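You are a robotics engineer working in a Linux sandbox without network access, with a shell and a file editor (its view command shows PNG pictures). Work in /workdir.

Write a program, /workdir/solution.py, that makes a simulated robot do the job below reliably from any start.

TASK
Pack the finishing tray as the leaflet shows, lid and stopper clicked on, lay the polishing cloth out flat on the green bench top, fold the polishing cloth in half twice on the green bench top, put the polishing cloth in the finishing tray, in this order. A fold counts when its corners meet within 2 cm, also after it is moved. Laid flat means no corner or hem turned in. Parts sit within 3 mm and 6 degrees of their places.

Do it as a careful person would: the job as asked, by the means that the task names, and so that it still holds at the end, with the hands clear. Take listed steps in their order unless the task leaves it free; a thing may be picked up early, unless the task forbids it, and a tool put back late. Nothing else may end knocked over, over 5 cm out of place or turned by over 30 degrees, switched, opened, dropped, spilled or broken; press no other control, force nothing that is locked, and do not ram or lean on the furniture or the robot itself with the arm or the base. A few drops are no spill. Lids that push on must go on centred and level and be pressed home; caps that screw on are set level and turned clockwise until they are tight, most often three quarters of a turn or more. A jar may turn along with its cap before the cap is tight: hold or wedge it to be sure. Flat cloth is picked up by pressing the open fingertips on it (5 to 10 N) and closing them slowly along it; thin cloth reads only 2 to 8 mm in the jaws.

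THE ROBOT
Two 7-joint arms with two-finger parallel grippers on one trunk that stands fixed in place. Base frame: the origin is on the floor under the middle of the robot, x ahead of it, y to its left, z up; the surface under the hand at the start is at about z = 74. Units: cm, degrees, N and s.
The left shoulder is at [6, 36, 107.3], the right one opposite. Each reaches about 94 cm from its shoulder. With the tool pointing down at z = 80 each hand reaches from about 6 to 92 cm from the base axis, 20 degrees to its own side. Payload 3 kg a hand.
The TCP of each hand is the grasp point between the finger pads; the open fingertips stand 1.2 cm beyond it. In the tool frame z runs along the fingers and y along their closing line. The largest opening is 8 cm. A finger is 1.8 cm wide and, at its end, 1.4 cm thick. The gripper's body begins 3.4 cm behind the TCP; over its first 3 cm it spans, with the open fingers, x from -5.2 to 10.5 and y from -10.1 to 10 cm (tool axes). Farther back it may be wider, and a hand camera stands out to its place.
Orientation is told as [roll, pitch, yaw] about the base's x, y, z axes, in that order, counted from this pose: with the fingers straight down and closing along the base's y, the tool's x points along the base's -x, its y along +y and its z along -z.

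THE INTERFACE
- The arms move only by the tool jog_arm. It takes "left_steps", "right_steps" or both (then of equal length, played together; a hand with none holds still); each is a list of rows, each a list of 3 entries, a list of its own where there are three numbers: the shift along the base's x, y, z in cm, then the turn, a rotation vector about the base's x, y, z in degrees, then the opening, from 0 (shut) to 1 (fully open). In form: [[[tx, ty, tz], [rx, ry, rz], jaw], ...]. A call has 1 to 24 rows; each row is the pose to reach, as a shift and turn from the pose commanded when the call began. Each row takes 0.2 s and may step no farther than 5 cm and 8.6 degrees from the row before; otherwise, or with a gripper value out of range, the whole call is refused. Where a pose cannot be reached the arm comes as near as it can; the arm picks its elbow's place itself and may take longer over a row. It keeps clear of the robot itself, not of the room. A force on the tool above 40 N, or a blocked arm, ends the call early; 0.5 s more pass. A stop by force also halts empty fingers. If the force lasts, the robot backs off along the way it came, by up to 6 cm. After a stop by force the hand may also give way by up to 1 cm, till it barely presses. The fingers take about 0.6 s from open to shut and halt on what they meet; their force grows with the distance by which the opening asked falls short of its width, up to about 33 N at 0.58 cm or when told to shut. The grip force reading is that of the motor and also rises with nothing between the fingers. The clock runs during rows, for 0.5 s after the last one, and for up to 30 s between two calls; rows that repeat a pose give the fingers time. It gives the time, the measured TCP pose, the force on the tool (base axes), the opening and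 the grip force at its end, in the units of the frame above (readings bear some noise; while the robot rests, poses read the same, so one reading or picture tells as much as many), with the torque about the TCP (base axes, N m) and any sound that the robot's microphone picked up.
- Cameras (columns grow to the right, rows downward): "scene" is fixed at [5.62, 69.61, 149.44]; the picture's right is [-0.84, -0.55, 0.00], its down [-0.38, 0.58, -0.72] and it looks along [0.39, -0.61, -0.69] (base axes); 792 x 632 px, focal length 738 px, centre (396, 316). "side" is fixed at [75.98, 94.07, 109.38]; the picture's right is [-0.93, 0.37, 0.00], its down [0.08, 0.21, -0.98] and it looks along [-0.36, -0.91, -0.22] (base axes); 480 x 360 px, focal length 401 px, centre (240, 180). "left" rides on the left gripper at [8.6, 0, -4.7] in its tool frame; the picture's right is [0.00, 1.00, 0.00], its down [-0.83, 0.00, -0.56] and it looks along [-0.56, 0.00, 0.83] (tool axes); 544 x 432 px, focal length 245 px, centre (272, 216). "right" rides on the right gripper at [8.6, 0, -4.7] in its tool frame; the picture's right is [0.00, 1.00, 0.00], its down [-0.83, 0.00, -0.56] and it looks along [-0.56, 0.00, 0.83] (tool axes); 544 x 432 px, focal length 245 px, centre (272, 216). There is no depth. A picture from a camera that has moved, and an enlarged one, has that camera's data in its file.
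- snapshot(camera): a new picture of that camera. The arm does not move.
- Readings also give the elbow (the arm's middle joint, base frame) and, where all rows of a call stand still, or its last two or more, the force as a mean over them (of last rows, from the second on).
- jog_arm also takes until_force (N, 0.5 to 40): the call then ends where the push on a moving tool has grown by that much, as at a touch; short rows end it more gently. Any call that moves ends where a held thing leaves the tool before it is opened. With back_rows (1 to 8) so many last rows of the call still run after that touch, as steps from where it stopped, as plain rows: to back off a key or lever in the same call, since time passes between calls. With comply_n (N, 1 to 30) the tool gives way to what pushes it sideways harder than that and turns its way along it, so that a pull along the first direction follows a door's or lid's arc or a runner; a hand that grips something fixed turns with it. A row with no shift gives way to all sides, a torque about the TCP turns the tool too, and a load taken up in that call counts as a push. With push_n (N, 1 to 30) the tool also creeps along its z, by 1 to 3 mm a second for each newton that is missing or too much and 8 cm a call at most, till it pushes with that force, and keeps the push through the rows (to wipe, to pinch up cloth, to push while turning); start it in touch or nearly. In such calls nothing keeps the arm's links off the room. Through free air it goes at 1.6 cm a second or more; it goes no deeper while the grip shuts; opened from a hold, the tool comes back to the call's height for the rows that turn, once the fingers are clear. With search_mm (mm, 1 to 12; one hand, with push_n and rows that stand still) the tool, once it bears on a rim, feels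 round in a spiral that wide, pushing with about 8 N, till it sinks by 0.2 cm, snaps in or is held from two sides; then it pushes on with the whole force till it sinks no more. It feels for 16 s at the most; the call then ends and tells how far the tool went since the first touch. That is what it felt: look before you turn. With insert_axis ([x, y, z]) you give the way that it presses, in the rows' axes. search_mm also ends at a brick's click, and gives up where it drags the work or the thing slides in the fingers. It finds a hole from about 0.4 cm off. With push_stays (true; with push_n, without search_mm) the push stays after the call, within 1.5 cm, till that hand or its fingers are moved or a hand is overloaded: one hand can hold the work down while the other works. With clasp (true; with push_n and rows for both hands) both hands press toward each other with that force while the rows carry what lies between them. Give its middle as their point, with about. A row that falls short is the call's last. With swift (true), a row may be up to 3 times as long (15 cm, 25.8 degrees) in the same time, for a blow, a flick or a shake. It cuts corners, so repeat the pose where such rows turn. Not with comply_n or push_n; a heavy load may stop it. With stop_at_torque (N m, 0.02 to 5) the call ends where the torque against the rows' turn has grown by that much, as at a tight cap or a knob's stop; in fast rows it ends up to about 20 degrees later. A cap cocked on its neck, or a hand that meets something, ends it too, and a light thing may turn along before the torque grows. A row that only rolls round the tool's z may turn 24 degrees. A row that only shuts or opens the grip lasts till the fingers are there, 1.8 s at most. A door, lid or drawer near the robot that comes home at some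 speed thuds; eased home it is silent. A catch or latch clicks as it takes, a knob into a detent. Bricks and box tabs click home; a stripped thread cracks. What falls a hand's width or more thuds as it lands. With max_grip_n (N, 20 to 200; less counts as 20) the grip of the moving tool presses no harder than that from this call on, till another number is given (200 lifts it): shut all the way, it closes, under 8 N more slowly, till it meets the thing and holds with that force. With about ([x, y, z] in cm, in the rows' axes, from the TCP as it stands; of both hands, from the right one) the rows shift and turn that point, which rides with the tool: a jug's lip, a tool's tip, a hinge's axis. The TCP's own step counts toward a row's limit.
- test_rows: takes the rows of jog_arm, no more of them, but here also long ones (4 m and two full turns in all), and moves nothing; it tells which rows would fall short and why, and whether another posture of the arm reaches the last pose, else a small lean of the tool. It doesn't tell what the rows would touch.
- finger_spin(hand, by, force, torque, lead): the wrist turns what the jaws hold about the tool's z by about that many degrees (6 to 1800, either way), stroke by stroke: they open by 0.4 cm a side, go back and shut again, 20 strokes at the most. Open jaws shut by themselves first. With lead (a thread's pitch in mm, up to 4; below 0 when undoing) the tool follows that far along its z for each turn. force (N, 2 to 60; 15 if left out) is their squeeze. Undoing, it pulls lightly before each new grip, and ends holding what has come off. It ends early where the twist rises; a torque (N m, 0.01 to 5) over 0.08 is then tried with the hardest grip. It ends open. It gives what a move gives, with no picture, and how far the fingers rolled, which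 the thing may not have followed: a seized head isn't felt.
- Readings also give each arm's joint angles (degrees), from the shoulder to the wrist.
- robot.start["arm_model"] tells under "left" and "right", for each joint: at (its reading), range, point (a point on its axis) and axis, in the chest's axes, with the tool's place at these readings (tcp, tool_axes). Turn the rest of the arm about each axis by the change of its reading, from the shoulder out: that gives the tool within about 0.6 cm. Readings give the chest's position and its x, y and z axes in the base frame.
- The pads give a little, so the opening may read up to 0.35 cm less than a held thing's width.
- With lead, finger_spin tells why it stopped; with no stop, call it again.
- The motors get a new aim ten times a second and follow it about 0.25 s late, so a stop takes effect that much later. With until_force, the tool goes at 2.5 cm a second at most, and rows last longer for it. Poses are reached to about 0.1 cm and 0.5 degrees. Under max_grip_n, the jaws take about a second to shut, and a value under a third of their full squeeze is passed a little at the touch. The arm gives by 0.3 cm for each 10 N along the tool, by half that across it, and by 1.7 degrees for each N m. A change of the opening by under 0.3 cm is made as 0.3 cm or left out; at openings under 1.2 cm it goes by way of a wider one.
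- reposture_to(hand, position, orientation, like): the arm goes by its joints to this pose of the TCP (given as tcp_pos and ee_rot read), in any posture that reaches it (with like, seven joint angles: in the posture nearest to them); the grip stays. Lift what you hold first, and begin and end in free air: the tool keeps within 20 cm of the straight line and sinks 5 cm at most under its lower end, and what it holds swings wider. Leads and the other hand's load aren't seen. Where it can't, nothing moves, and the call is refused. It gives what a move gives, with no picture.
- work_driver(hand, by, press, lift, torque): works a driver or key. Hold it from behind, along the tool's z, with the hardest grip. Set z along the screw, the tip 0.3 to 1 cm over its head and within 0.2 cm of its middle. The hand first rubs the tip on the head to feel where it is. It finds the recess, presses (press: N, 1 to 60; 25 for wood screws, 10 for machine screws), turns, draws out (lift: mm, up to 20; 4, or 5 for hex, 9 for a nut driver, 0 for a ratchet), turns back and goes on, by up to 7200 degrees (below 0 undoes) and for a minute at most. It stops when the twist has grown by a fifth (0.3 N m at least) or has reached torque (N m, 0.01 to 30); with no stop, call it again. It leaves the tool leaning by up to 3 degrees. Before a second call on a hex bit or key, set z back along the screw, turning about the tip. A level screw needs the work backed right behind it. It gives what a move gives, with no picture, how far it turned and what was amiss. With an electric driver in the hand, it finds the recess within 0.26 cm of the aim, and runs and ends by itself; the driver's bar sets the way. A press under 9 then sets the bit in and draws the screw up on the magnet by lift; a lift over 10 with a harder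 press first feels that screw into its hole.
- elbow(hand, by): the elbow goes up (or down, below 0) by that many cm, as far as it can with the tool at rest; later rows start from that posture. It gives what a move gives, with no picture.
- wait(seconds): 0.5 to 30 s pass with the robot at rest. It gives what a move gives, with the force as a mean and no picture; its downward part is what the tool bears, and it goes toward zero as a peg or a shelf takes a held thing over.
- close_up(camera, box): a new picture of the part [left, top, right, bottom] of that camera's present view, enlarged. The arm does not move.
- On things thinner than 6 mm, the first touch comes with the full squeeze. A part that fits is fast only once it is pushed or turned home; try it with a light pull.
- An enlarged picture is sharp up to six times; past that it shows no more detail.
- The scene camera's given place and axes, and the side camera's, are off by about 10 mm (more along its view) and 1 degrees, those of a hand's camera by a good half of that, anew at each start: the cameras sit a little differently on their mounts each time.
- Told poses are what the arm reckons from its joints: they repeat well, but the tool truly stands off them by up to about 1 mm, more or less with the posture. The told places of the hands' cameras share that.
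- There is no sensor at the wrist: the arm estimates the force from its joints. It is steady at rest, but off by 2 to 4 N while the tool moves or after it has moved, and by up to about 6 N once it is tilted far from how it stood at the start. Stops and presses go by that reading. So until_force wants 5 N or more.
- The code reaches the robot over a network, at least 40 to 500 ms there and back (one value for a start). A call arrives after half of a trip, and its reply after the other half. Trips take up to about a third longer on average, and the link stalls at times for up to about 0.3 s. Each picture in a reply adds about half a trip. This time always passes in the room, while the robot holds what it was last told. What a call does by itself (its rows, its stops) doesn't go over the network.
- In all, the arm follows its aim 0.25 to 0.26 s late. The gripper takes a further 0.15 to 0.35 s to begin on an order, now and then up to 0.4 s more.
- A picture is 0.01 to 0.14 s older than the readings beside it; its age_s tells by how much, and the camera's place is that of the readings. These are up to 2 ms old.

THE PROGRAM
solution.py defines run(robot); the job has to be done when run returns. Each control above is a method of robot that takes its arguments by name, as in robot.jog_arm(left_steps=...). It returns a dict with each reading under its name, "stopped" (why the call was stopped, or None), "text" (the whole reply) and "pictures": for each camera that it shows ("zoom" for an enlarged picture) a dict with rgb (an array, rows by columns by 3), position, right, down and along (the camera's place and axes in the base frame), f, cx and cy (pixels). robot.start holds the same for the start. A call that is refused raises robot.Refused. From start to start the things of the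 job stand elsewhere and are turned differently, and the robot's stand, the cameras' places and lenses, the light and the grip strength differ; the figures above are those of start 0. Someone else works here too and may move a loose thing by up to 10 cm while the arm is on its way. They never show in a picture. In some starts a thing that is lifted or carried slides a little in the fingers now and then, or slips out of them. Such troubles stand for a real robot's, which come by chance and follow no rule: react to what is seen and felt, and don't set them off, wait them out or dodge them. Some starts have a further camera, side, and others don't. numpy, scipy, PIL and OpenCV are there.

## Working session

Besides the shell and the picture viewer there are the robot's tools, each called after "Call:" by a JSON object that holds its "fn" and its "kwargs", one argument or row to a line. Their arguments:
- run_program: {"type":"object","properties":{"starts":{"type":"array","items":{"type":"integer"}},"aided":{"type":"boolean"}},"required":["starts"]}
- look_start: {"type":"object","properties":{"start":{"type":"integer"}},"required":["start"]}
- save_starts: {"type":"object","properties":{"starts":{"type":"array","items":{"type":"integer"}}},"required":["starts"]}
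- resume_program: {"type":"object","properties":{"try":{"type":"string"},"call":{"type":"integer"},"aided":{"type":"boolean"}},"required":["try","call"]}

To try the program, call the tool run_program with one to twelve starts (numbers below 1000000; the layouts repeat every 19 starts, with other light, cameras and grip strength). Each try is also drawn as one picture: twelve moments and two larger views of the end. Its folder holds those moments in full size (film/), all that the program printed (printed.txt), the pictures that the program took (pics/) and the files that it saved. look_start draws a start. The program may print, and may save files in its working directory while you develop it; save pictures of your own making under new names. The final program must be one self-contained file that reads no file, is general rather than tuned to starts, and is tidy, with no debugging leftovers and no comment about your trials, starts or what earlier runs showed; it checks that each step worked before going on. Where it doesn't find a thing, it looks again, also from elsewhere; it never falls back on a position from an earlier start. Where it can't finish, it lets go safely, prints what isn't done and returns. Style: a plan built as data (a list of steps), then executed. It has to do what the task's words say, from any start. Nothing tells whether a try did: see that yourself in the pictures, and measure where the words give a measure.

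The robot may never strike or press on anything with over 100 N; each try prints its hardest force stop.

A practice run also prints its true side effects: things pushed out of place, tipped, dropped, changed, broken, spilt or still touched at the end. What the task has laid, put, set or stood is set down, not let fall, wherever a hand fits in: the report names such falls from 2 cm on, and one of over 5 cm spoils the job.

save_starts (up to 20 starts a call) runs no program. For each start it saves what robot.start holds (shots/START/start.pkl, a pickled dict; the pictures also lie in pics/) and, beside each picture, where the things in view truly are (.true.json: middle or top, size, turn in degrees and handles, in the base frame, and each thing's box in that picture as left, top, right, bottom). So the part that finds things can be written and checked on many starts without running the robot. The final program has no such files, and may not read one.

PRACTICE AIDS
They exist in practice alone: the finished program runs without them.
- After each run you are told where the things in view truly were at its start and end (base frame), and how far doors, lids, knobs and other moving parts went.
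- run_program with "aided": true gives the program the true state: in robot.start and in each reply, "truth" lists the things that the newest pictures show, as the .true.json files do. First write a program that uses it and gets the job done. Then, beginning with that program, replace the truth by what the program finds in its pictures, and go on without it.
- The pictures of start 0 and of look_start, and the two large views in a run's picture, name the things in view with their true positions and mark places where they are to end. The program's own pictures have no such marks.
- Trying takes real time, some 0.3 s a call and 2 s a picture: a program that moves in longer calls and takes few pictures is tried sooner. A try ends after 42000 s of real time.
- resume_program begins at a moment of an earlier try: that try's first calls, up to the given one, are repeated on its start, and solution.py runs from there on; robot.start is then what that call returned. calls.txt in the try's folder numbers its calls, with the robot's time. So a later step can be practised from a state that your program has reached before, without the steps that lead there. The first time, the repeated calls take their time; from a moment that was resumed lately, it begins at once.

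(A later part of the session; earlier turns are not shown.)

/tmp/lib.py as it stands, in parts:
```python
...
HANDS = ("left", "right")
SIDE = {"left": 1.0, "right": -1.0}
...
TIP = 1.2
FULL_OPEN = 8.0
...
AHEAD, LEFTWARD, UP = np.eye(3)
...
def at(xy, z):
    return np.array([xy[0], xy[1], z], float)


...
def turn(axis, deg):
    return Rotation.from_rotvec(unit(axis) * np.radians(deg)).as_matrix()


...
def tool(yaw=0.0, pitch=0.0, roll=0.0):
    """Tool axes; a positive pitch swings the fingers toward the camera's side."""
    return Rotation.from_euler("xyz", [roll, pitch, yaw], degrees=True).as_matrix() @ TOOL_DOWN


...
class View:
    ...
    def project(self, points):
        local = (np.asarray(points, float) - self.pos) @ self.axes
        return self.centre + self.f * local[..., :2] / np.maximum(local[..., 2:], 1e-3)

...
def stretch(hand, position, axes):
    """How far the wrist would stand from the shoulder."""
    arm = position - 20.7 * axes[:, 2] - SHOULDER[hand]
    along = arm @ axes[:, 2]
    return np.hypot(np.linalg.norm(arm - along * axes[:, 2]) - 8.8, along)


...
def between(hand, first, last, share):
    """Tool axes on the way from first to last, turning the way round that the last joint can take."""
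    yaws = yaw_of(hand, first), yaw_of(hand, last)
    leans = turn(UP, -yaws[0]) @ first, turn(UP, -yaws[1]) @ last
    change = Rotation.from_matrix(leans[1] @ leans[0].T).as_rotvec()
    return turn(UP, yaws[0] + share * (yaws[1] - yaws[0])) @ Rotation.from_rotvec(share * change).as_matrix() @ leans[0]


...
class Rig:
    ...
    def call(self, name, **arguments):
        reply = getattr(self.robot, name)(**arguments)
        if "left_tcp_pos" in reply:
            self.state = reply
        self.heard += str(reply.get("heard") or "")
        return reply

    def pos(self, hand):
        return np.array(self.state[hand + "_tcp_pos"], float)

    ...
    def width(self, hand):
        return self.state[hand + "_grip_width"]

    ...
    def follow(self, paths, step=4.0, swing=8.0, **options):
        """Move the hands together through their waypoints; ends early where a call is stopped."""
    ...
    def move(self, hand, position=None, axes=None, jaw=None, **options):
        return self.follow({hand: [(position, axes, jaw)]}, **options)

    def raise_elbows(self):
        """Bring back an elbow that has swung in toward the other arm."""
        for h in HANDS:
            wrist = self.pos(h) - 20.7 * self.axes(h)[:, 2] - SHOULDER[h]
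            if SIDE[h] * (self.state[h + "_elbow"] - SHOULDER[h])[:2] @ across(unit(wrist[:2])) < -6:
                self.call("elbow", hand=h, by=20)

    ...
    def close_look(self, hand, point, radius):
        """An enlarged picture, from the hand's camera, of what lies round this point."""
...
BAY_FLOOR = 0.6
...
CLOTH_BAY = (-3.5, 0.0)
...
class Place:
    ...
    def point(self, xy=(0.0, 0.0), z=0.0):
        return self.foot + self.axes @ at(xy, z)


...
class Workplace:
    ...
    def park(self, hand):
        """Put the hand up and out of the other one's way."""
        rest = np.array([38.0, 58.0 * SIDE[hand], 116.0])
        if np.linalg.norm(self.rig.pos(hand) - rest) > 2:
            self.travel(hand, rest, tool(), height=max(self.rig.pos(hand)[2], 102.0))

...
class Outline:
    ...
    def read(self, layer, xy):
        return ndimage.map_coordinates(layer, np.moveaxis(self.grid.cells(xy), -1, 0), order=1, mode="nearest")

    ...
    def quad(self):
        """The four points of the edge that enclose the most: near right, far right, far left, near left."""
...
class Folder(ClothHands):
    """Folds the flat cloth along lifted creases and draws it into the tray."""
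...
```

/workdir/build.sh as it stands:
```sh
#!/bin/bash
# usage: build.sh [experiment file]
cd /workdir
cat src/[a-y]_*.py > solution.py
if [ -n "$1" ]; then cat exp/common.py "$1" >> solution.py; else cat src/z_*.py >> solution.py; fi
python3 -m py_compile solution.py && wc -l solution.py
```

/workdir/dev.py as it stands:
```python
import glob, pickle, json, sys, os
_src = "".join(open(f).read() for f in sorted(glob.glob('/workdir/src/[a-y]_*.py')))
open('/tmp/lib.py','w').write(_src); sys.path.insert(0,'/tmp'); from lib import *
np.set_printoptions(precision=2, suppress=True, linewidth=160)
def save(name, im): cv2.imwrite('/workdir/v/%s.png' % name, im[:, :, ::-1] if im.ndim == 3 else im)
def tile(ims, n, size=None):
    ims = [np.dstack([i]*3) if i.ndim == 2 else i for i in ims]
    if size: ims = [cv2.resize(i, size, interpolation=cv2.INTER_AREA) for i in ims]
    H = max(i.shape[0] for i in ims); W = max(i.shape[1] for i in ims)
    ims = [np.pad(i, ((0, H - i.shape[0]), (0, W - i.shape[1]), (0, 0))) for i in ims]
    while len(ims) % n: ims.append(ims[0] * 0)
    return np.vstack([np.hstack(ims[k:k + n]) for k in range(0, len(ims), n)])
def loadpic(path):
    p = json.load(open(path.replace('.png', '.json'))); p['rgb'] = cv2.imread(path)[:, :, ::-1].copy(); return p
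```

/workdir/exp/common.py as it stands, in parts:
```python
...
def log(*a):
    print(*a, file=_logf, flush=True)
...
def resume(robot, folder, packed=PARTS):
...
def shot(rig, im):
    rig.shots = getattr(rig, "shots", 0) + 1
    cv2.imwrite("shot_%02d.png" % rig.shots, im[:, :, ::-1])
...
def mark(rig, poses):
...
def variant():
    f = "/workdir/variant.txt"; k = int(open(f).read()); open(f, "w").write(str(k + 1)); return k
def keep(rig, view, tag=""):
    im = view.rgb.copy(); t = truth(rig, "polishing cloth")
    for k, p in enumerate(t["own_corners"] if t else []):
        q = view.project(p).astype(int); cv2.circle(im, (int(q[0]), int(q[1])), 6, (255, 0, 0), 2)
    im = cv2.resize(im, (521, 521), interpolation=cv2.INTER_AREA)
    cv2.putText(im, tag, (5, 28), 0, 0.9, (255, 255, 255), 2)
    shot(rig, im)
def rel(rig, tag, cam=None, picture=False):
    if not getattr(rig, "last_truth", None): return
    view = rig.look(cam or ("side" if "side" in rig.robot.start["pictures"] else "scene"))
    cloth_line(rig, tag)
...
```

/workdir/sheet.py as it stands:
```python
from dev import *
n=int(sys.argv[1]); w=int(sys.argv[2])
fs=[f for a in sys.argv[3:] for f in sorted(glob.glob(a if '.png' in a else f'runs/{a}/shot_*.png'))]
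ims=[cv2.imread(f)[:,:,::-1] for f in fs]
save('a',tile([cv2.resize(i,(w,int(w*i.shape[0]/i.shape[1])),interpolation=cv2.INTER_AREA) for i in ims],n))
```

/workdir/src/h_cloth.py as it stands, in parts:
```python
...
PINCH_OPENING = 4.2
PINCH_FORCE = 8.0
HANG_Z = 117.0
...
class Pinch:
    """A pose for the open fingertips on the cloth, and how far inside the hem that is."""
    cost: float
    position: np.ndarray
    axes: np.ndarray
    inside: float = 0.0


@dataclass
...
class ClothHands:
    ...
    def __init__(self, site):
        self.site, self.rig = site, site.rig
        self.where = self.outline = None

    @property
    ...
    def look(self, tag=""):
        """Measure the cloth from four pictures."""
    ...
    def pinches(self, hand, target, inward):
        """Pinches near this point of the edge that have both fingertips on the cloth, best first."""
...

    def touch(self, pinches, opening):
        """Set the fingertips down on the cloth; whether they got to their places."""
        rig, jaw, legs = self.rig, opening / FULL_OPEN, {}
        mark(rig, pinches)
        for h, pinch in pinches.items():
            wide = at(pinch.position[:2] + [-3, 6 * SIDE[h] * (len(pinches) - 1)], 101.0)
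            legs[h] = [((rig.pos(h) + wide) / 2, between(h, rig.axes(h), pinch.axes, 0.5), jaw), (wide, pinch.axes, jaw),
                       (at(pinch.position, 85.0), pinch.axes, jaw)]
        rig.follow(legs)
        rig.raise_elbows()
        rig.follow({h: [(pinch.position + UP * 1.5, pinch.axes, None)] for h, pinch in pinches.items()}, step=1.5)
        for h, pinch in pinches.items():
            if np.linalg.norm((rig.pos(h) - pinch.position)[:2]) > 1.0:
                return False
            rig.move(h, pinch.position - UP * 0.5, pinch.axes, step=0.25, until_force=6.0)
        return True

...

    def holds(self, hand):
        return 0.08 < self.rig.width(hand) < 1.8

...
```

View /workdir/v/a.png

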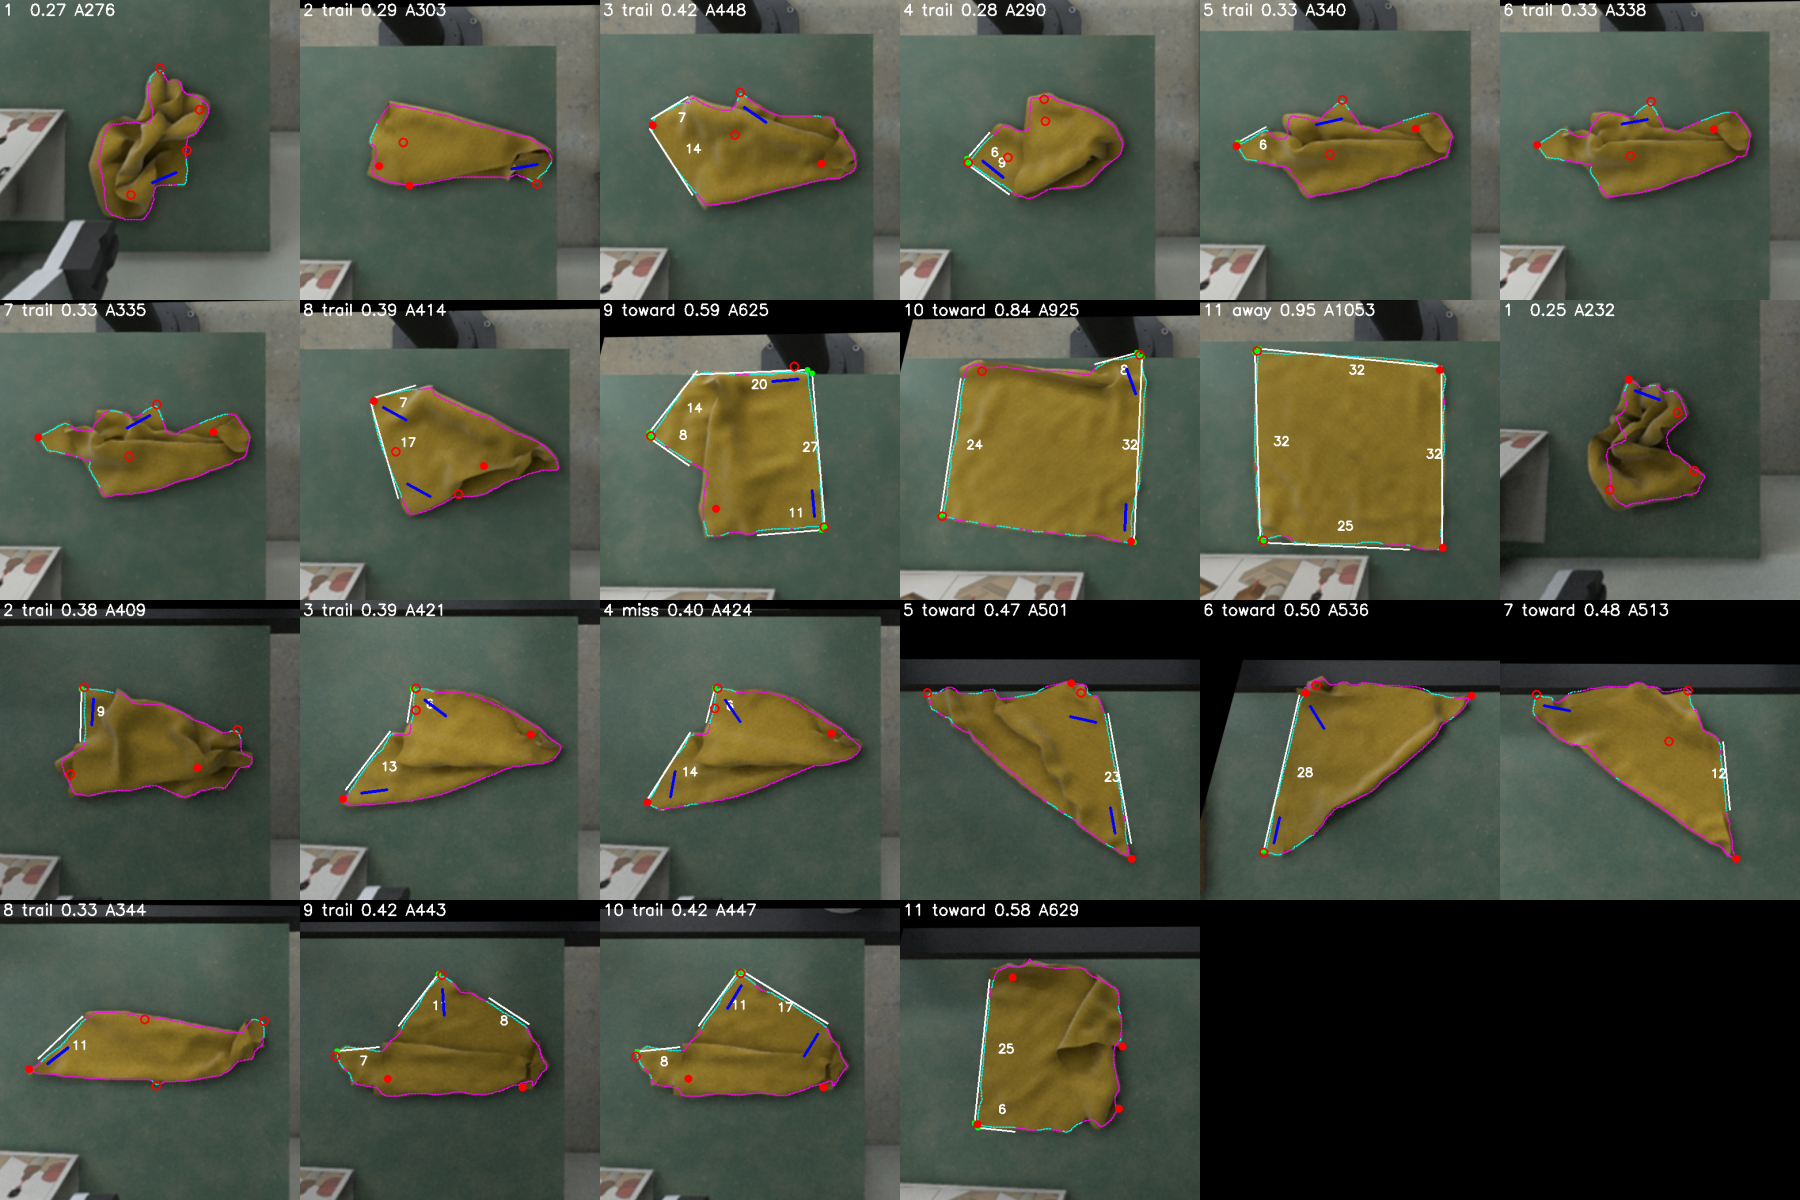

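```bash
cd /workdir && cat exp/g1.py exp/g2.py; for r in 044_start7 045_start7 046_start7 047_start7 048_start0 049_start0; do echo == $r; head -c 1800 runs/$r/printed.txt; done; grep -n "47 N\|4[0-9] N\|force on" runs/049_start0/log.txt | cut -c1-220 | head
```

```text
def run(robot):
    rig = Rig(robot)
    rig.follow({"left": [(np.array([36., 8, 100]), tool(), .5), (np.array([36., 8, 77]), tool(), .5)], "right": [(np.array([42., -17, 100]), tool(), .5), (np.array([42., -17, 77]), tool(), .5)]})
    for h in HANDS: rig.move(h, rig.pos(h) - UP * 3, step=0.25, until_force=6.0)
    shares = np.r_[1, 1, 1, 1, np.linspace(1, 0, 15)[1:], 0, 0]
    r = rig.follow({h: [(None, None, .5 * s) for s in shares] for h in HANDS}, push_n=8.0); print(r["text"][:900])
    still = [[[0, 0, 0], [0, 0, 0], 0]] * 8
    for f in (18, 30):
        r = rig.call("jog_arm", right_steps=still, push_n=f); print(r["right_wrist_force"], r["right_tcp_pos"], r["stopped"])
    rig.follow({h: [(rig.pos(h) + UP * 10, None, None)] for h in HANDS})
def run(robot):
    rig, site, pk = resume(robot, "041_start7")
    h = "left"
    rig.move(h, rig.pos(h) + UP * 4, step=1)
    xy = np.array([30.0, 19.5])
    away = bearing(xy - SHOULDER[h][:2])
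    for yaw, pitch, forces in ((away, 35, (7, 10)), (away, 25, (7, 10)), (away + 45, 35, (7,)), (away - 45, 35, (7,)), (away, 15, (3, 5, 7)), (away, 6, (2, 3, 4, 5))):
        axes = tool(yaw, pitch)
        if not reachable(h, at(xy, 75.3), axes): print("no", yaw, pitch, stretch(h, at(xy, 75.3), axes)); continue
        site.travel(h, at(xy, 78), axes, 0.52, height=82)
        for f in forces:
            rig.move(h, at(xy, 74.6 + tip_height(axes)), axes, step=0.5)
            zero = rig.call("wait", seconds=0.5)[h + "_wrist_force"][2]
            rig.move(h, rig.pos(h) - UP, step=0.2, until_force=5.0)
            out = []
            for k in range(4):
                r = rig.call("jog_arm", **{h + "_steps": [[[0, 0, 0], [0, 0, 0], rig.jaw[h]]] * 5}, push_n=f)
                out.append("%.2f:%.0f/%.0f%s" % (r[h + "_tcp_pos"][2] - 74 - tip_height(axes), r[h + "_mean force"][2], r[h + "_wrist_force"][2], " STOP" + r["stopped"][71:76] if r["stopped"] else ""))
                if r["stopped"]: break
            print("yaw %.0f pitch %d stretch %.0f f %d zero %.1f" % (yaw, pitch, stretch(h, at(xy, 75.3), axes), f, zero), np.round(r[h + "_joint angles"]), " ".join(out))
        rig.move(h, rig.pos(h) + UP * 4)
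== 044_start7
left (38.5, 3.5) [ 56.  27.  -8. 142.  15.  12.  34.] 0.38:-0/-0 0.30:0/0 0.26:2/2 0.26:3/2 0.25:5/5 0.23:7/6 0.23:7/7 0.21:10/9 0.21:9/10 0.21:13/11
Traceback (most recent call last):
  File "solution.py", line 1919, in run
    site.travel(h, at(xy, 78), axes, 0.52, height=85); rig.move(h, at(xy, 74.4 + tip_height(axes)), axes, step=0.5)
    ~~~~~~~~~~~^^^^^^^^^^^^^^^^^^^^^^^^^^^^^^^^^^^^^^
  File "solution.py", line 800, in travel
    self.recover(hand, position, axes)
    ~~~~~~~~~~~~^^^^^^^^^^^^^^^^^^^^^^
  File "solution.py", line 812, in recover
    rig.move(hand, position, axes)
    ~~~~~~~~^^^^^^^^^^^^^^^^^^^^^^
  File "solution.py", line 244, in move
    return self.follow({hand: [(position, axes, jaw)]}, **options)
           ~~~~~~~~~~~^^^^^^^^^^^^^^^^^^^^^^^^^^^^^^^^^^^^^^^^^^^^
  File "solution.py", line 238, in follow
    reply = self.call("jog_arm", **steps, **options)
  File "solution.py", line 1801, in _logged
    r = _call(self, name, **a)
  File "solution.py", line 184, in call
    reply = getattr(self.robot, name)(**arguments)
Refused: row 1 steps farther than a row can; nothing moved
== 045_start7
left (29.5, 19.5) [ 53.  17. -11. 157. -33.  32. -12.] 0.33:2/2 0.23:2/2 0.23:2/2 0.14:2/2 0.13:6/5 0.12:12/18
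right (29.5, 19.5) [ 74.  40.  -7. 112.  10.  28. -30.] 0.30:-0/-0 0.19:0/0 0.13:1/1 0.12:2/2 0.12:2/2 0.11:5/4 0.13:7/7 0.13:7/7 0.13:9/9 0.12:11/11 0.12:11/11 0.11:13/13
right (31, 20) [ 79.  42. -13. 110.  18.  30.   4.] 0.32:-0/0 0.21:0/0 0.21:0/0 0.15:1/1 0.12:2/2 0.12:5/5 0.12:5/5 0.11:7/7 0.11:9/9 0.11:9/9 0.11:11/11 0.11:13/13
right (27, 18.5) [ 90.  40. -19. 116.  27.  28.  51.] 0.24:-0/0 0.24:-0/0 0.15:-0/0 0.13:2/2 0.13:2/2 0.12:4/4 0.12:7/7 0.12:7/6 0.12:8/8 0.14:10/10 0.14:10/10 0.13:12/12
== 046_start7
no -34.5085229876684 0 23.254778456304056
no -214.5085229876684 25 21.00892940032205
no -34.5085229876684 -20 20.780361390278138
no -214.5085229876684 35 22.461397823291637
yaw -125 pitch 35 stretch 26 f 4 zero -0.3 [ 55.  17. -10. 159. -71.  33.  -9.] 0.14:5/2 0.13:4/3 0.13:4/5 0.13:4/5
yaw -125 pitch 35 stretch 26 f 7 zero 0.2 [ 55.  17. -10. 159. -72.  33.  -9.] 0.14:7/4 0.13:7/4 0.13:9/1 0.13:8/9
yaw 55 pitch 35 stretch 26 f 4 zero -0.5 [ 39.  17. -13. 158.  77.  40.   7.] 0.15:4/1 0.14:4/10 0.15:5/4 0.15:6/5
yaw 55 pitch 35 stretch 26 f 7 zero -1.4 [ 39.  17. -13. 158.  76.  40.   7.] 0.21:8/1 STOP 75 N
== 047_start7
yaw -35 pitch 35 stretch 35 f 7 zero 0.3 [ 50.  21. -14. 149.   8.  45.  -6.] 0.12:7/7 0.12:9/10 0.12:8/6 0.12:9/11
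yaw -35 pitch 35 stretch 35 f 10 zero -0.2 [ 50.  21. -14. 150.   8.  45.  -6.] 0.14:11/10 0.14:12/11 0.14:11/11 0.14:11/11
yaw -35 pitch 25 stretch 31 f 7 zero 0.0 [ 49.  17. -12. 156.   9.  32.  -6.] 0.12:8/6 0.13:7/4 0.12:8/10 0.13:10/11 STOP 56 N
yaw -35 pitch 25 stretch 31 f 10 zero -0.3 [ 49.  17. -12. 156.   9.  32.  -6.] 0.15:12/0 0.13:10/1 0.15:21/-0 STOP 65 N
yaw 10 pitch 35 stretch 33 f 7 zero 1.1 [ 44.  20. -15. 152.  39.  44.   2.] 0.11:8/9 0.12:8/6 0.11:8/8 0.11:8/8
yaw -80 pitch 35 stretch 33 f 7 zero 0.2 [ 56.  20. -12. 153. -25.  40. -12.] 0.11:9/15 0.12:9/10 0.12:10/10 0.12:9/10
yaw -35 pitch 15 stretch 28 f 3 zero 1.2 [ 48.  15. -10. 163.  10.  18.  -7.] 0.16:3/4 0.17:2/0 0.18:3/1 0.18:4/2
yaw -35 pitch 15 stretch 28 f 5 zero 0.7 [ 47.  15. -10. 163.  11.  18.  -8.] 0.18:6/-0 STOP 62 N
yaw -35 pitch 15 stretch 28 f 7 zero -0.5 [ 47.  15.  -9. 163.  11.  18.  -8.] 0.18:6/0 STOP 56 N
no -34.5085229876684 6 24.85993525965591
== 048_start0
[[ 29.86 -16.51]
 [ 62.55 -16.72]
 [ 62.18  15.81]
 [ 29.25  15.58]]
in open 4.2 F 3.0 rows 14 zero -0.6 stretch 47: z 0.04 w 0.00 top 1.7 
in open 4.2 F 2.0 rows 14 zero 1.3 stretch 41: z 0.04 w 0.00 top 2.5 
in open 3.2 F 3.0 rows 10 zero 0.5 stretch 36: z 0.08 w 0.00 top 1.2 
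in open 2.4 F 3.0 rows 8 zero 0.9 stretch 52: z 0.05 w 0.00 top 1.1 
in open 1.8 F 3.0 rows 6 zero 0.5 stretch 47: z 0.04 w 0.00 top 1.1 
in open 2.4 F 6.0 rows 8 zero 0.2 stretch 42: z 0.04 w 0.00 top 1.3 
in open 3.2 F 3.0 rows 4 zero 0.3 stretch 58: z 0.03 w 0.00 top 1.0 
in open 3.2 F 3.0 rows 1 zero -0.6 stretch 53: z 0.04 w 0.12 top 1.3 
in open 4.2 F 1.0 rows 14 zero 0.3 stretch 48: z 0.04 w 0.00 top 1.7 
hem 0.8 open 3.2 F 3.0 rows 14 zero 0.1 stretch 35: z 0.04 w 0.00 top 1.2 
hem 1.4 open 4.2 F 3.0 rows 14 zero 0.2 stretch 42: z 0.03 w 0.00 top 1.2 
corner 1.6 open 3.2 F 3.0 rows 14 zero -0.1 stretch 66: z 0.05 w 0.00 top 0.7 
corner 2.2 open 4.2 F 3.0 rows 14 zero 0.3 stretch 51: z 0.04 w 0.00 top 1.0 
corner 2.6 open 3.2 F 3.0 rows 14 zero 1.0 stretch 47: z 0.02 w 0.00 top 1.1 
== 049_start0
[[ 29.92 -16.6 ]
 [ 62.47 -16.82]
 [ 62.02  16.01]
 [ 29.31  15.61]]
in open 4.2 F 3.0 rows 14 zero -0.3 stretch 47: z 0.03 w 0.16 top 4.0 
in open 4.2 F 2.0 rows 14 zero 0.2 stretch 41: z 0.05 w 0.00 top 1.5 
in open 3.2 F 3.0 rows 10 zero 0.3 stretch 36: z 0.04 w 0.00 top 1.3 
in open 2.4 F 3.0 rows 8 zero -0.3 stretch 52: z 0.04 w 0.00 top 1.3 
in open 1.8 F 3.0 rows 6 zero 0.1 stretch 47: z 0.04 w 0.00 top 1.2 
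in open 2.4 F 6.0 rows 8 zero -0.2 stretch 42: z 0.04 w 0.00 top 1.6 
in open 3.2 F 3.0 rows 4 zero 0.5 stretch 58: z 0.04 w 0.00 top 1.0 
in open 3.2 F 3.0 rows 1 zero -0.3 stretch 53: z 0.03 w 0.00 top 1.0 
in open 4.2 F 1.0 rows 14 zero -0.3 stretch 48: z 0.06 w 0.00 top 1.1 
hem 0.8 open 3.2 F 3.0 rows 14 zero -0.5 stretch 34: z 0.08 w 0.16 top 3.7 
hem 1.4 open 4.2 F 3.0 rows 14 zero -0.8 stretch 41: z 0.02 w 0.20 top 4.1 
corner 1.6 open 3.2 F 3.0 rows 14 zero 0.5 stretch 66: z 0.05 w 0.00 top 0.8 
corner 2.2 open 4.2 F 3.0 rows 14 zero 0.1 stretch 49: z 0.04 w 0.00 top 0.7 
corner 2.6 open 3.2 F 3.0 rows 14 zero 0.1 stretch 48: z 0.03 w 0.16 top 3.5 
93:#114  t=836 (1s) l [60.1, -14.55, 77.24] [0, 0, -133] w3.20 F[-0.6, -0.7, 0.5] e-10 stopped in row 11 (left hand): the force on the tool passed its limit at 47 
```

```bash
cd /workdir && grep -E "CLOTH" runs/041_start0/log.txt runs/041_start7/log.txt | sed 's/runs.041_//; s/log.txt:CLOTH//' | cut -c1-150 | grep -E "pinched|hang" | cut -c1-60 | paste - - | head -30; tail -5 runs/041_start0/calls.txt; sed -n 170,178p runs/041_start0/calls.txt | cut -c1-150
```

```text
start0/ #189 pinched [0.2] 64.7,27.9,0.2 57.7,20.6,0.1 79.9,	start0/ #207 pinched [0.24] 48.8,9.6,2.1 44.5,13.3,0.0 52.1,
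start0/ #225 pinched [0.2] 37.1,14.9,0.1 42.8,2.7,1.1 44.8,1	start0/ #243 pinched [0.2] 41.8,20.6,0.3 38.7,20.5,0.0 52.4,
start0/ #261 pinched [0.0] 47.3,-0.6,0.5 49.2,15.6,0.1 44.6,	start0/ #276 pinched [0.0] 45.8,0.3,0.5 49.1,16.1,0.1 44.9,3
start0/ #291 pinched [0.2] 44.3,1.4,0.5 48.9,16.7,0.1 44.8,3	start0/ #310 pinched [0.16, 0.2] 52.8,20.2,0.1 38.6,7.4,0.9 
start0/ #315 hang gap 14.4 54.8,18.2,0.1 38.6,11.2,7.9 54.4,	start0/ #335 pinched [0.2, 0.2] 50.3,13.2,1.5 24.2,6.0,-0.5 
start0/ #338 hang gap 21.4 43.5,11.5,40.6 44.2,-15.3,38.5 45	start0/ #358 pinched [0.2, 0.16] 28.3,12.2,2.3 29.9,-13.4,0.
start0/ #361 hang gap 22.7 45.2,13.9,39.3 44.7,12.0,16.5 43.	start7/ #179 pinched [0.25] 52.1,26.0,0.1 50.0,18.2,1.0 67.8
start7/ #198 pinched [0.21] 42.3,27.0,1.0 35.7,34.0,0.1 31.7	start7/ #218 pinched [0.0, 0.0] 49.8,-0.7,0.4 30.0,11.5,0.1 
start7/ #234 pinched [0.21, 0.25] 48.2,0.4,0.1 32.3,13.1,0.2	start7/ #238 hang gap 21.4 33.9,-12.9,38.4 35.5,11.3,38.8 37
start7/ #259 pinched [0.21, 0.21] 16.4,-13.8,-0.7 20.9,13.5,	start7/ #262 hang gap 18.3 35.0,-15.4,13.3 33.5,-10.6,39.9 3
start7/ #282 pinched [0.23, 0.15] 43.1,-21.7,1.8 17.4,-13.1,	start7/ #285 hang gap 20.6 34.3,-12.8,40.8 37.7,12.4,35.7 39
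start7/ #305 pinched [0.21] 16.3,-11.0,1.5 25.1,8.7,0.1 45.1	start7/ #324 pinched [0.25] 34.3,33.7,0.1 34.6,14.0,0.4 40.6
start7/ #344 pinched [0.0] 38.0,0.0,0.1 23.6,18.2,0.1 43.4,3	start7/ #359 pinched [0.17, 0.21] 36.9,0.2,0.1 26.2,17.8,0.1
start7/ #362 hang gap 16.1 38.1,-12.5,15.6 35.8,-7.6,38.7 36	
373 758.5 s snapshot
374 758.6 s snapshot
375 760.7 s jog_arm
376 760.8 s snapshot
377 760.9 s snapshot
170 291.0 s jog_arm
171 292.1 s jog_arm
172 293.7 s jog_arm
173 297.1 s jog_arm
174 297.1 s snapshot
175 297.7 s close_up
176 299.2 s jog_arm
177 302.1 s jog_arm
178 302.2 s snapshot
```

```bash
cd /workdir && for r in 034_start0 035_start0 036_start0 037_start0 038_start0 039_start0; do echo == $r; grep CLOTH runs/$r/log.txt | cut -c1-200; tail -12 runs/$r/calls.txt | tr '\n' ';'; echo; done; python3 sheet.py 5 360 036_start0 037_start0 038_start0 039_start0
```

```text
== 034_start0
CLOTH before [[29.4, -16.7, 74.2], [29.0, 15.9, 74.1], [62.4, 16.5, 74.1], [62.8, -17.1, 74.1]] open 0.99 top 74.6
CLOTH fold1 [[35.1, -16.2, 74.4], [35.2, 16.8, 74.2], [35.2, 17.0, 74.1], [35.2, -16.8, 74.1]] open 0.52 top 74.8
CLOTH fold2 [[34.7, -0.6, 74.1], [35.4, 0.6, 74.1], [35.9, 1.9, 74.3], [35.0, 0.4, 74.1]] open 0.25 top 76.6
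379 686.6 s jog_arm;380 691.4 s jog_arm;381 691.5 s snapshot;382 691.6 s close_up;383 695.8 s jog_arm;384 695.9 s snapshot;385 696.0 s close_up;386 698.4 s jog_arm;387 701.1 s jog_arm;388 702.5 s jog_arm;389 702.6 s close_up;390 702.7 s snapshot;
== 035_start0
CLOTH fold1 [[35.1, -16.2, 74.4], [35.2, 16.8, 74.2], [35.2, 17.0, 74.1], [35.2, -16.8, 74.1]] open 0.52 top 74.8
365 656.6 s snapshot;366 660.6 s jog_arm;367 662.2 s wait;368 662.2 s snapshot;369 662.3 s close_up;370 665.1 s jog_arm;371 669.4 s jog_arm;372 669.4 s snapshot;373 671.2 s jog_arm;374 673.0 s jog_arm;375 673.1 s close_up;376 673.2 s snapshot;
== 036_start0
CLOTH fold1 [[35.1, -16.2, 74.4], [35.2, 16.8, 74.2], [35.2, 17.0, 74.1], [35.2, -16.8, 74.1]] open 0.52 top 74.8
365 655.0 s snapshot;366 659.0 s jog_arm;367 660.5 s wait;368 660.6 s snapshot;369 660.7 s close_up;370 663.5 s jog_arm;371 667.8 s jog_arm;372 667.8 s snapshot;373 669.6 s jog_arm;374 671.4 s jog_arm;375 671.5 s close_up;376 671.6 s snapshot;
== 037_start0
CLOTH fold1 [[35.1, -16.2, 74.4], [35.2, 16.8, 74.2], [35.2, 17.0, 74.1], [35.2, -16.8, 74.1]] open 0.52 top 74.8
365 653.2 s snapshot;366 656.9 s jog_arm;367 658.5 s wait;368 658.6 s snapshot;369 658.7 s close_up;370 661.5 s jog_arm;371 665.0 s jog_arm;372 665.1 s snapshot;373 667.7 s jog_arm;374 669.4 s jog_arm;375 669.5 s close_up;376 669.6 s snapshot;
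== 038_start0
201 470.1 s jog_arm;202 470.1 s close_up;203 470.3 s snapshot;204 472.1 s close_up;205 473.9 s jog_arm;206 475.9 s jog_arm;207 492.9 s jog_arm;208 497.2 s jog_arm;209 497.2 s close_up;210 498.9 s jog_arm;211 499.9 s jog_arm;212 501.4 s jog_arm;
== 039_start0
1 3.1 s jog_arm;2 5.6 s jog_arm;3 8.0 s jog_arm;4 10.9 s jog_arm;5 13.5 s jog_arm;6 15.7 s jog_arm;7 16.8 s jog_arm;
```

View /workdir/v/a.png

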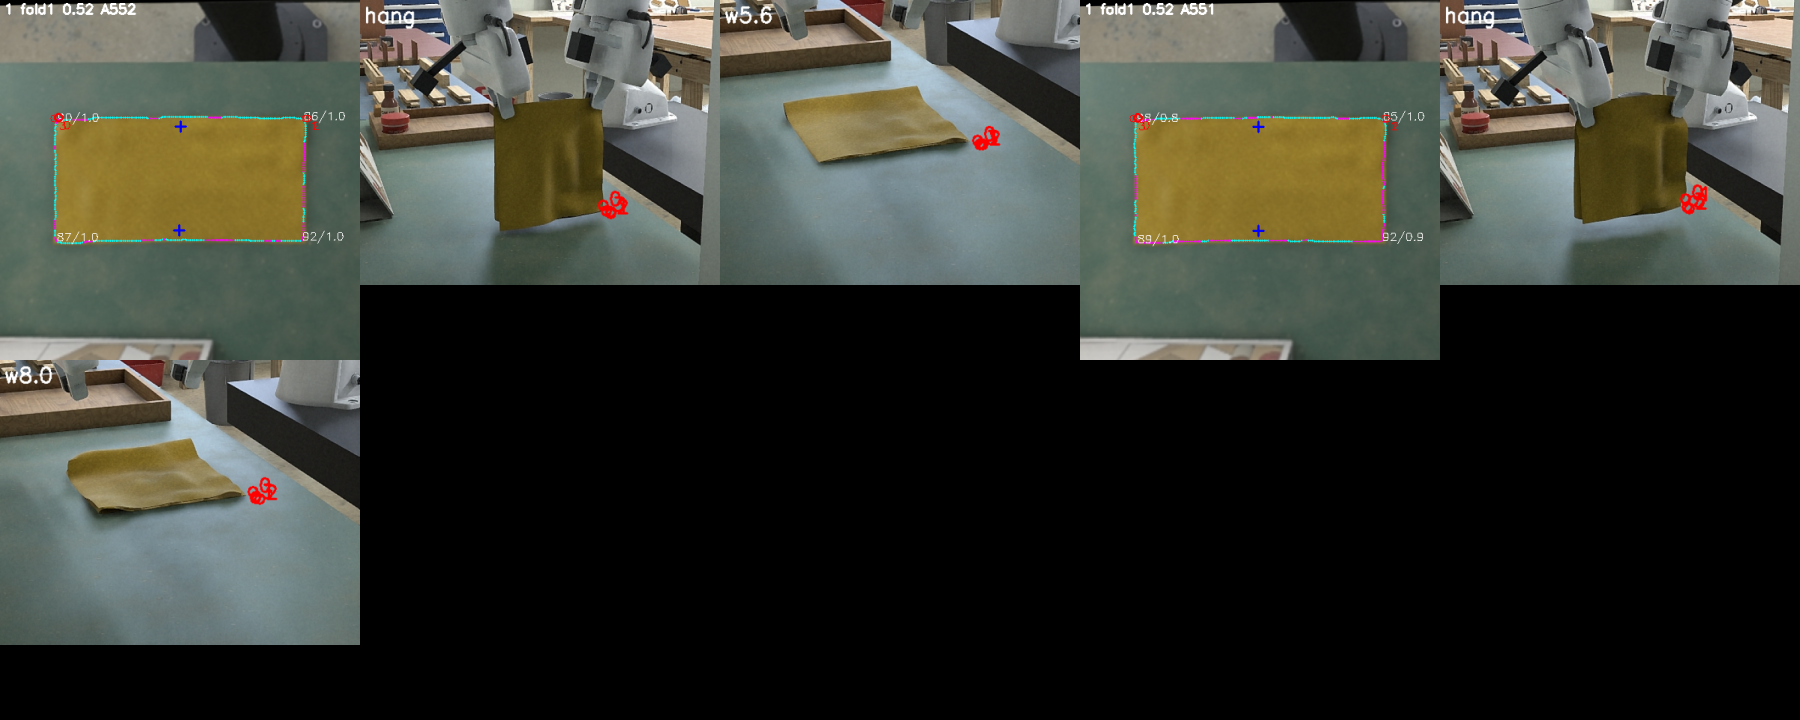

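```bash
cd /workdir && cp -r src src_old3 && python3 - <<'E'
s=open('src/h_cloth.py').read()
a=s.index('    def touch(self'); b=s.index('    def holds(self')
new='''    def approach(self, pinches):
        """Bring the open fingertips just over their places; whether they got there."""
        rig, legs = self.rig, {}
        mark(rig, pinches)
        for h, pinch in pinches.items():
            wide, jaw = at(pinch.position[:2] + [-3, 6 * SIDE[h] * (len(pinches) - 1)], 101.0), pinch.opening / FULL_OPEN
            legs[h] = [((rig.pos(h) + wide) / 2, between(h, rig.axes(h), pinch.axes, 0.5), jaw), (wide, pinch.axes, jaw),
                       (at(pinch.position, 85.0), pinch.axes, jaw)]
        rig.follow(legs)
        rig.raise_elbows()
        rig.follow({h: [(pinch.position + UP * 1.5, pinch.axes, None)] for h, pinch in pinches.items()}, step=1.5)
        return all(np.linalg.norm((rig.pos(h) - pinch.position)[:2]) < 1.0 for h, pinch in pinches.items())

    def press(self, hand, openings, force=PINCH_FORCE):
        """Press the fingertips down while they go through these openings; a tightly folded arm presses less."""
        rig = self.rig
        force = min(force, np.interp(stretch(hand, rig.pos(hand), rig.axes(hand)), (28, 40), (3.2, 10.0)))
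        return rig.follow({hand: [(None, None, width / FULL_OPEN) for width in openings]}, push_n=force + self.tare[hand])

    def pinch(self, pinches, force=PINCH_FORCE):
        """Press the open fingertips on the cloth and close them along it; whether every hand holds it."""
        rig = self.rig
        if not self.approach(pinches):
            return False
        self.tare = {h: float(np.clip(rig.force(h)[2], -1.5, 1.5)) for h in pinches}
        for h, pinch in pinches.items():
            rig.move(h, pinch.position + UP * 0.05, pinch.axes, step=0.3, until_force=6.0)
        for h in pinches:
            for _ in range(3):
                if not self.press(h, rig.width(h) * np.r_[[1] * 4, np.linspace(1, 0, 15), 0, 0], force)["stopped"] or rig.width(h) < 0.7:
                    break
            log("pinch", h, "stretch %.0f tare %.1f z %.2f w %.2f" % (stretch(h, rig.pos(h), rig.axes(h)), self.tare[h], rig.pos(h)[2] - pinches[h].position[2], rig.width(h)), getattr(pinches[h], "why", ""))
        rig.follow({h: [(rig.pos(h) + UP * 3, None, 0.0)] for h in pinches}, step=1.5)
        rel(rig, "pinched %s" % [rig.width(h) for h in pinches])
        return all(self.holds(h) for h in pinches)

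'''
s=s[:a]+new+s[b:]
s=s.replace('''    axes: np.ndarray
    inside: float = 0.0
''','''    axes: np.ndarray
    opening: float = PINCH_OPENING
    inside: float = 0.0
''').replace("PINCH_FORCE = 8.0","PINCH_FORCE = 6.0").replace("self.where = self.outline = None","self.where = self.outline = None\n        self.tare = dict.fromkeys(HANDS, 0.0)")
open('src/h_cloth.py','w').write(s)
E
cat > exp/s1.py <<'E'
def run(robot):
    rig, site, pk = resume(robot, "006_start0")
    ch = Folder(site); ch.where = np.array([43., -8]); o = ch.look("fold2")
    yaw, w, f, off = [(0, 5.6, 8, (0, 0)), (-90, 5.6, 8, (0, 0)), (0, 4.2, 8, (0, 0)), (0, 7, 8, (0, 0))][variant() % 4]
    print(yaw, w, f, off)
    site.park("left"); h = "right"
    bay = site.tray.point(CLOTH_BAY, BAY_FLOOR)
    axes = tool(yaw); spot = o.quad().mean(0) + off
    ok = ch.pinch({h: Pinch(0, at(spot, 74.1 + TIP), axes, w)}, f)
    keep(rig, rig.call("close_up", camera="side", box=[150, 120, 330, 255]) and rig.look("side"), "held") if 0 else None
    up = at(spot, 74 + TIP + 9.5)
    rig.move(h, up, step=1.5); rel(rig, "up")
    zoom(rig, up - UP * 4, "up")
    end = at(bay[:2] + off, up[2])
    rig.move(h, end, turn(UP, site.tray.yaw) @ axes, step=1.5); rel(rig, "over")
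    rig.move(h, at(end, bay[2] + TIP + 0.4), step=0.8); rel(rig, "down")
    ch.press(h, np.r_[0, 0, np.linspace(0, w + 0.3, 12), w + 0.3, w + 0.3], 4.0)
    rig.move(h, rig.pos(h) + UP * 6, step=1.5)
    rig.move("right", bay + [3, 0, 20], tool(0, 20), 1.0)
    keep(rig, rig.close_look("right", bay, 13), "in")
    rel(rig, "in", "right"); zoom(rig, bay, "in")
E
cat >> exp/common.py <<'E'
def zoom(rig, point, tag, cam="scene", half=18):
    v = rig.look(cam); c = v.project(point); r = half * v.f / np.linalg.norm(v.pos - point)
    box = [int(x) for x in (c[0] - r, c[1] - r * .8, c[0] + r, c[1] + r * .8)]
    im = rig.call("close_up", camera=cam, box=box)["pictures"]["zoom"]["rgb"]
    im = cv2.resize(im, (521, 521), interpolation=cv2.INTER_AREA); cv2.putText(im, tag, (5, 28), 0, 0.9, (255, 255, 255), 2); shot(rig, im)
E
echo 0 > variant.txt; ./build.sh exp/s1.py
```

```text
1948 solution.py
```

Call:
{"fn": "resume_program", "kwargs": {
  "try": "036_start0",
  "call": 376,
  "aided": true
}}

```text
start 0: the program ran to its end; ended at 726 s after 32 calls; force stops 0; side effects: none; picture: runs/050_start0/film.png
truly, at the start (base frame, cm): wax tin middle [37.1, 35.8, 76.0], turned -122.0 degrees; teak oil bottle middle [62.5, 32.5, 78.1], turned 125.0 degrees; cork rubbing block middle [49.5, 9.6, 75.8], turned -16.0 degrees; wax tin lid middle [39.0, 20.8, 74.6], turned 173.0 degrees; bottle stopper middle [46.8, 15.8, 75.2], turned 102.0 degrees; polishing cloth middle [69.9, 19.3, 75.8], its own corners [[64.9, 27.5, 74.2], [57.7, 20.6, 74.1], [79.7, 15.6, 74.1], [72.0, 25.3, 74.1]], 27% lying open; green bench top top [58.5, -10.0, 74.0], turned -90.0 degrees; finishing tray top [43.5, -43.0, 74.6], turned -90.0 degrees; leaflet middle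 [74.0, -16.7, 87.3], turned -91.0 degrees; finishing tray middle [47.0, -43.0, 75.4], turned -90.0 degrees
truly, at the end (base frame, cm): wax tin middle [58.2, -36.0, 77.2], turned -143.0 degrees; teak oil bottle middle [58.2, -43.7, 79.3], turned 150.0 degrees; cork rubbing block middle [58.0, -51.2, 77.0], turned 88.0 degrees; wax tin lid middle [58.2, -36.0, 79.1], turned 152.0 degrees; bottle stopper middle [58.2, -43.7, 83.5], turned -1.0 degrees; polishing cloth middle [43.2, -36.7, 75.1], its own corners [[35.4, -24.8, 74.1], [35.7, -37.9, 75.0], [35.5, -37.7, 74.9], [35.7, -23.9, 74.1]], 34% lying open; green bench top top [58.5, -10.0, 74.0], turned -90.0 degrees; finishing tray top [43.5, -43.1, 74.6], turned -91.0 degrees; finishing tray middle [47.0, -43.2, 75.4], turned -91.0 degrees; double groove rail middle [49.0, -75.5, 75.1], turned 0.0 degrees; single groove rail middle [42.0, -75.5, 75.1], turned 0.0 degrees; double groove rail middle [56.0, -75.5, 75.1], turned 0.0 degrees; leaflet middle [74.0, -16.7, 87.3], turned -91.0 degrees; single groove rail middle [35.0, -75.5, 75.1], turned 0.0 degrees
0 5.6 8 (0, 0)
```

Call:
{"fn": "resume_program", "kwargs": {
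  "try": "036_start0",
  "call": 376,
  "aided": true
}}

```text
start 0: the program ran to its end; ended at 734 s after 33 calls; force stops 0; side effects: none; picture: runs/051_start0/film.png
truly, at the start (base frame, cm): wax tin middle [37.1, 35.8, 76.0], turned -122.0 degrees; teak oil bottle middle [62.5, 32.5, 78.1], turned 125.0 degrees; cork rubbing block middle [49.5, 9.6, 75.8], turned -16.0 degrees; wax tin lid middle [39.0, 20.8, 74.6], turned 173.0 degrees; bottle stopper middle [46.8, 15.8, 75.2], turned 102.0 degrees; polishing cloth middle [69.9, 19.3, 75.8], its own corners [[64.9, 27.5, 74.2], [57.7, 20.6, 74.1], [79.7, 15.6, 74.1], [72.0, 25.3, 74.1]], 27% lying open; green bench top top [58.5, -10.0, 74.0], turned -90.0 degrees; finishing tray top [43.5, -43.0, 74.6], turned -90.0 degrees; leaflet middle [74.0, -16.7, 87.3], turned -91.0 degrees; finishing tray middle [47.0, -43.0, 75.4], turned -90.0 degrees
truly, at the end (base frame, cm): wax tin middle [58.2, -36.0, 77.2], turned -143.0 degrees; teak oil bottle middle [58.2, -43.7, 79.3], turned 150.0 degrees; cork rubbing block middle [58.0, -51.2, 77.0], turned 88.0 degrees; wax tin lid middle [58.2, -36.0, 79.1], turned 152.0 degrees; bottle stopper middle [58.2, -43.7, 83.5], turned -1.0 degrees; polishing cloth middle [42.9, -37.3, 75.5], its own corners [[36.8, -28.4, 74.1], [39.1, -37.8, 75.3], [37.3, -27.3, 74.2], [37.2, -27.3, 74.1]], 26% lying open; green bench top top [58.5, -10.0, 74.0], turned -90.0 degrees; finishing tray top [43.5, -43.1, 74.6], turned -91.0 degrees; finishing tray middle [47.0, -43.2, 75.4], turned -91.0 degrees; double groove rail middle [49.0, -75.5, 75.1], turned 0.0 degrees; single groove rail middle [42.0, -75.5, 75.1], turned 0.0 degrees;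 double groove rail middle [56.0, -75.5, 75.1], turned 0.0 degrees; leaflet middle [74.0, -16.7, 87.3], turned -91.0 degrees; single groove rail middle [35.0, -75.5, 75.1], turned 0.0 degrees
-90 5.6 8 (0, 0)
```

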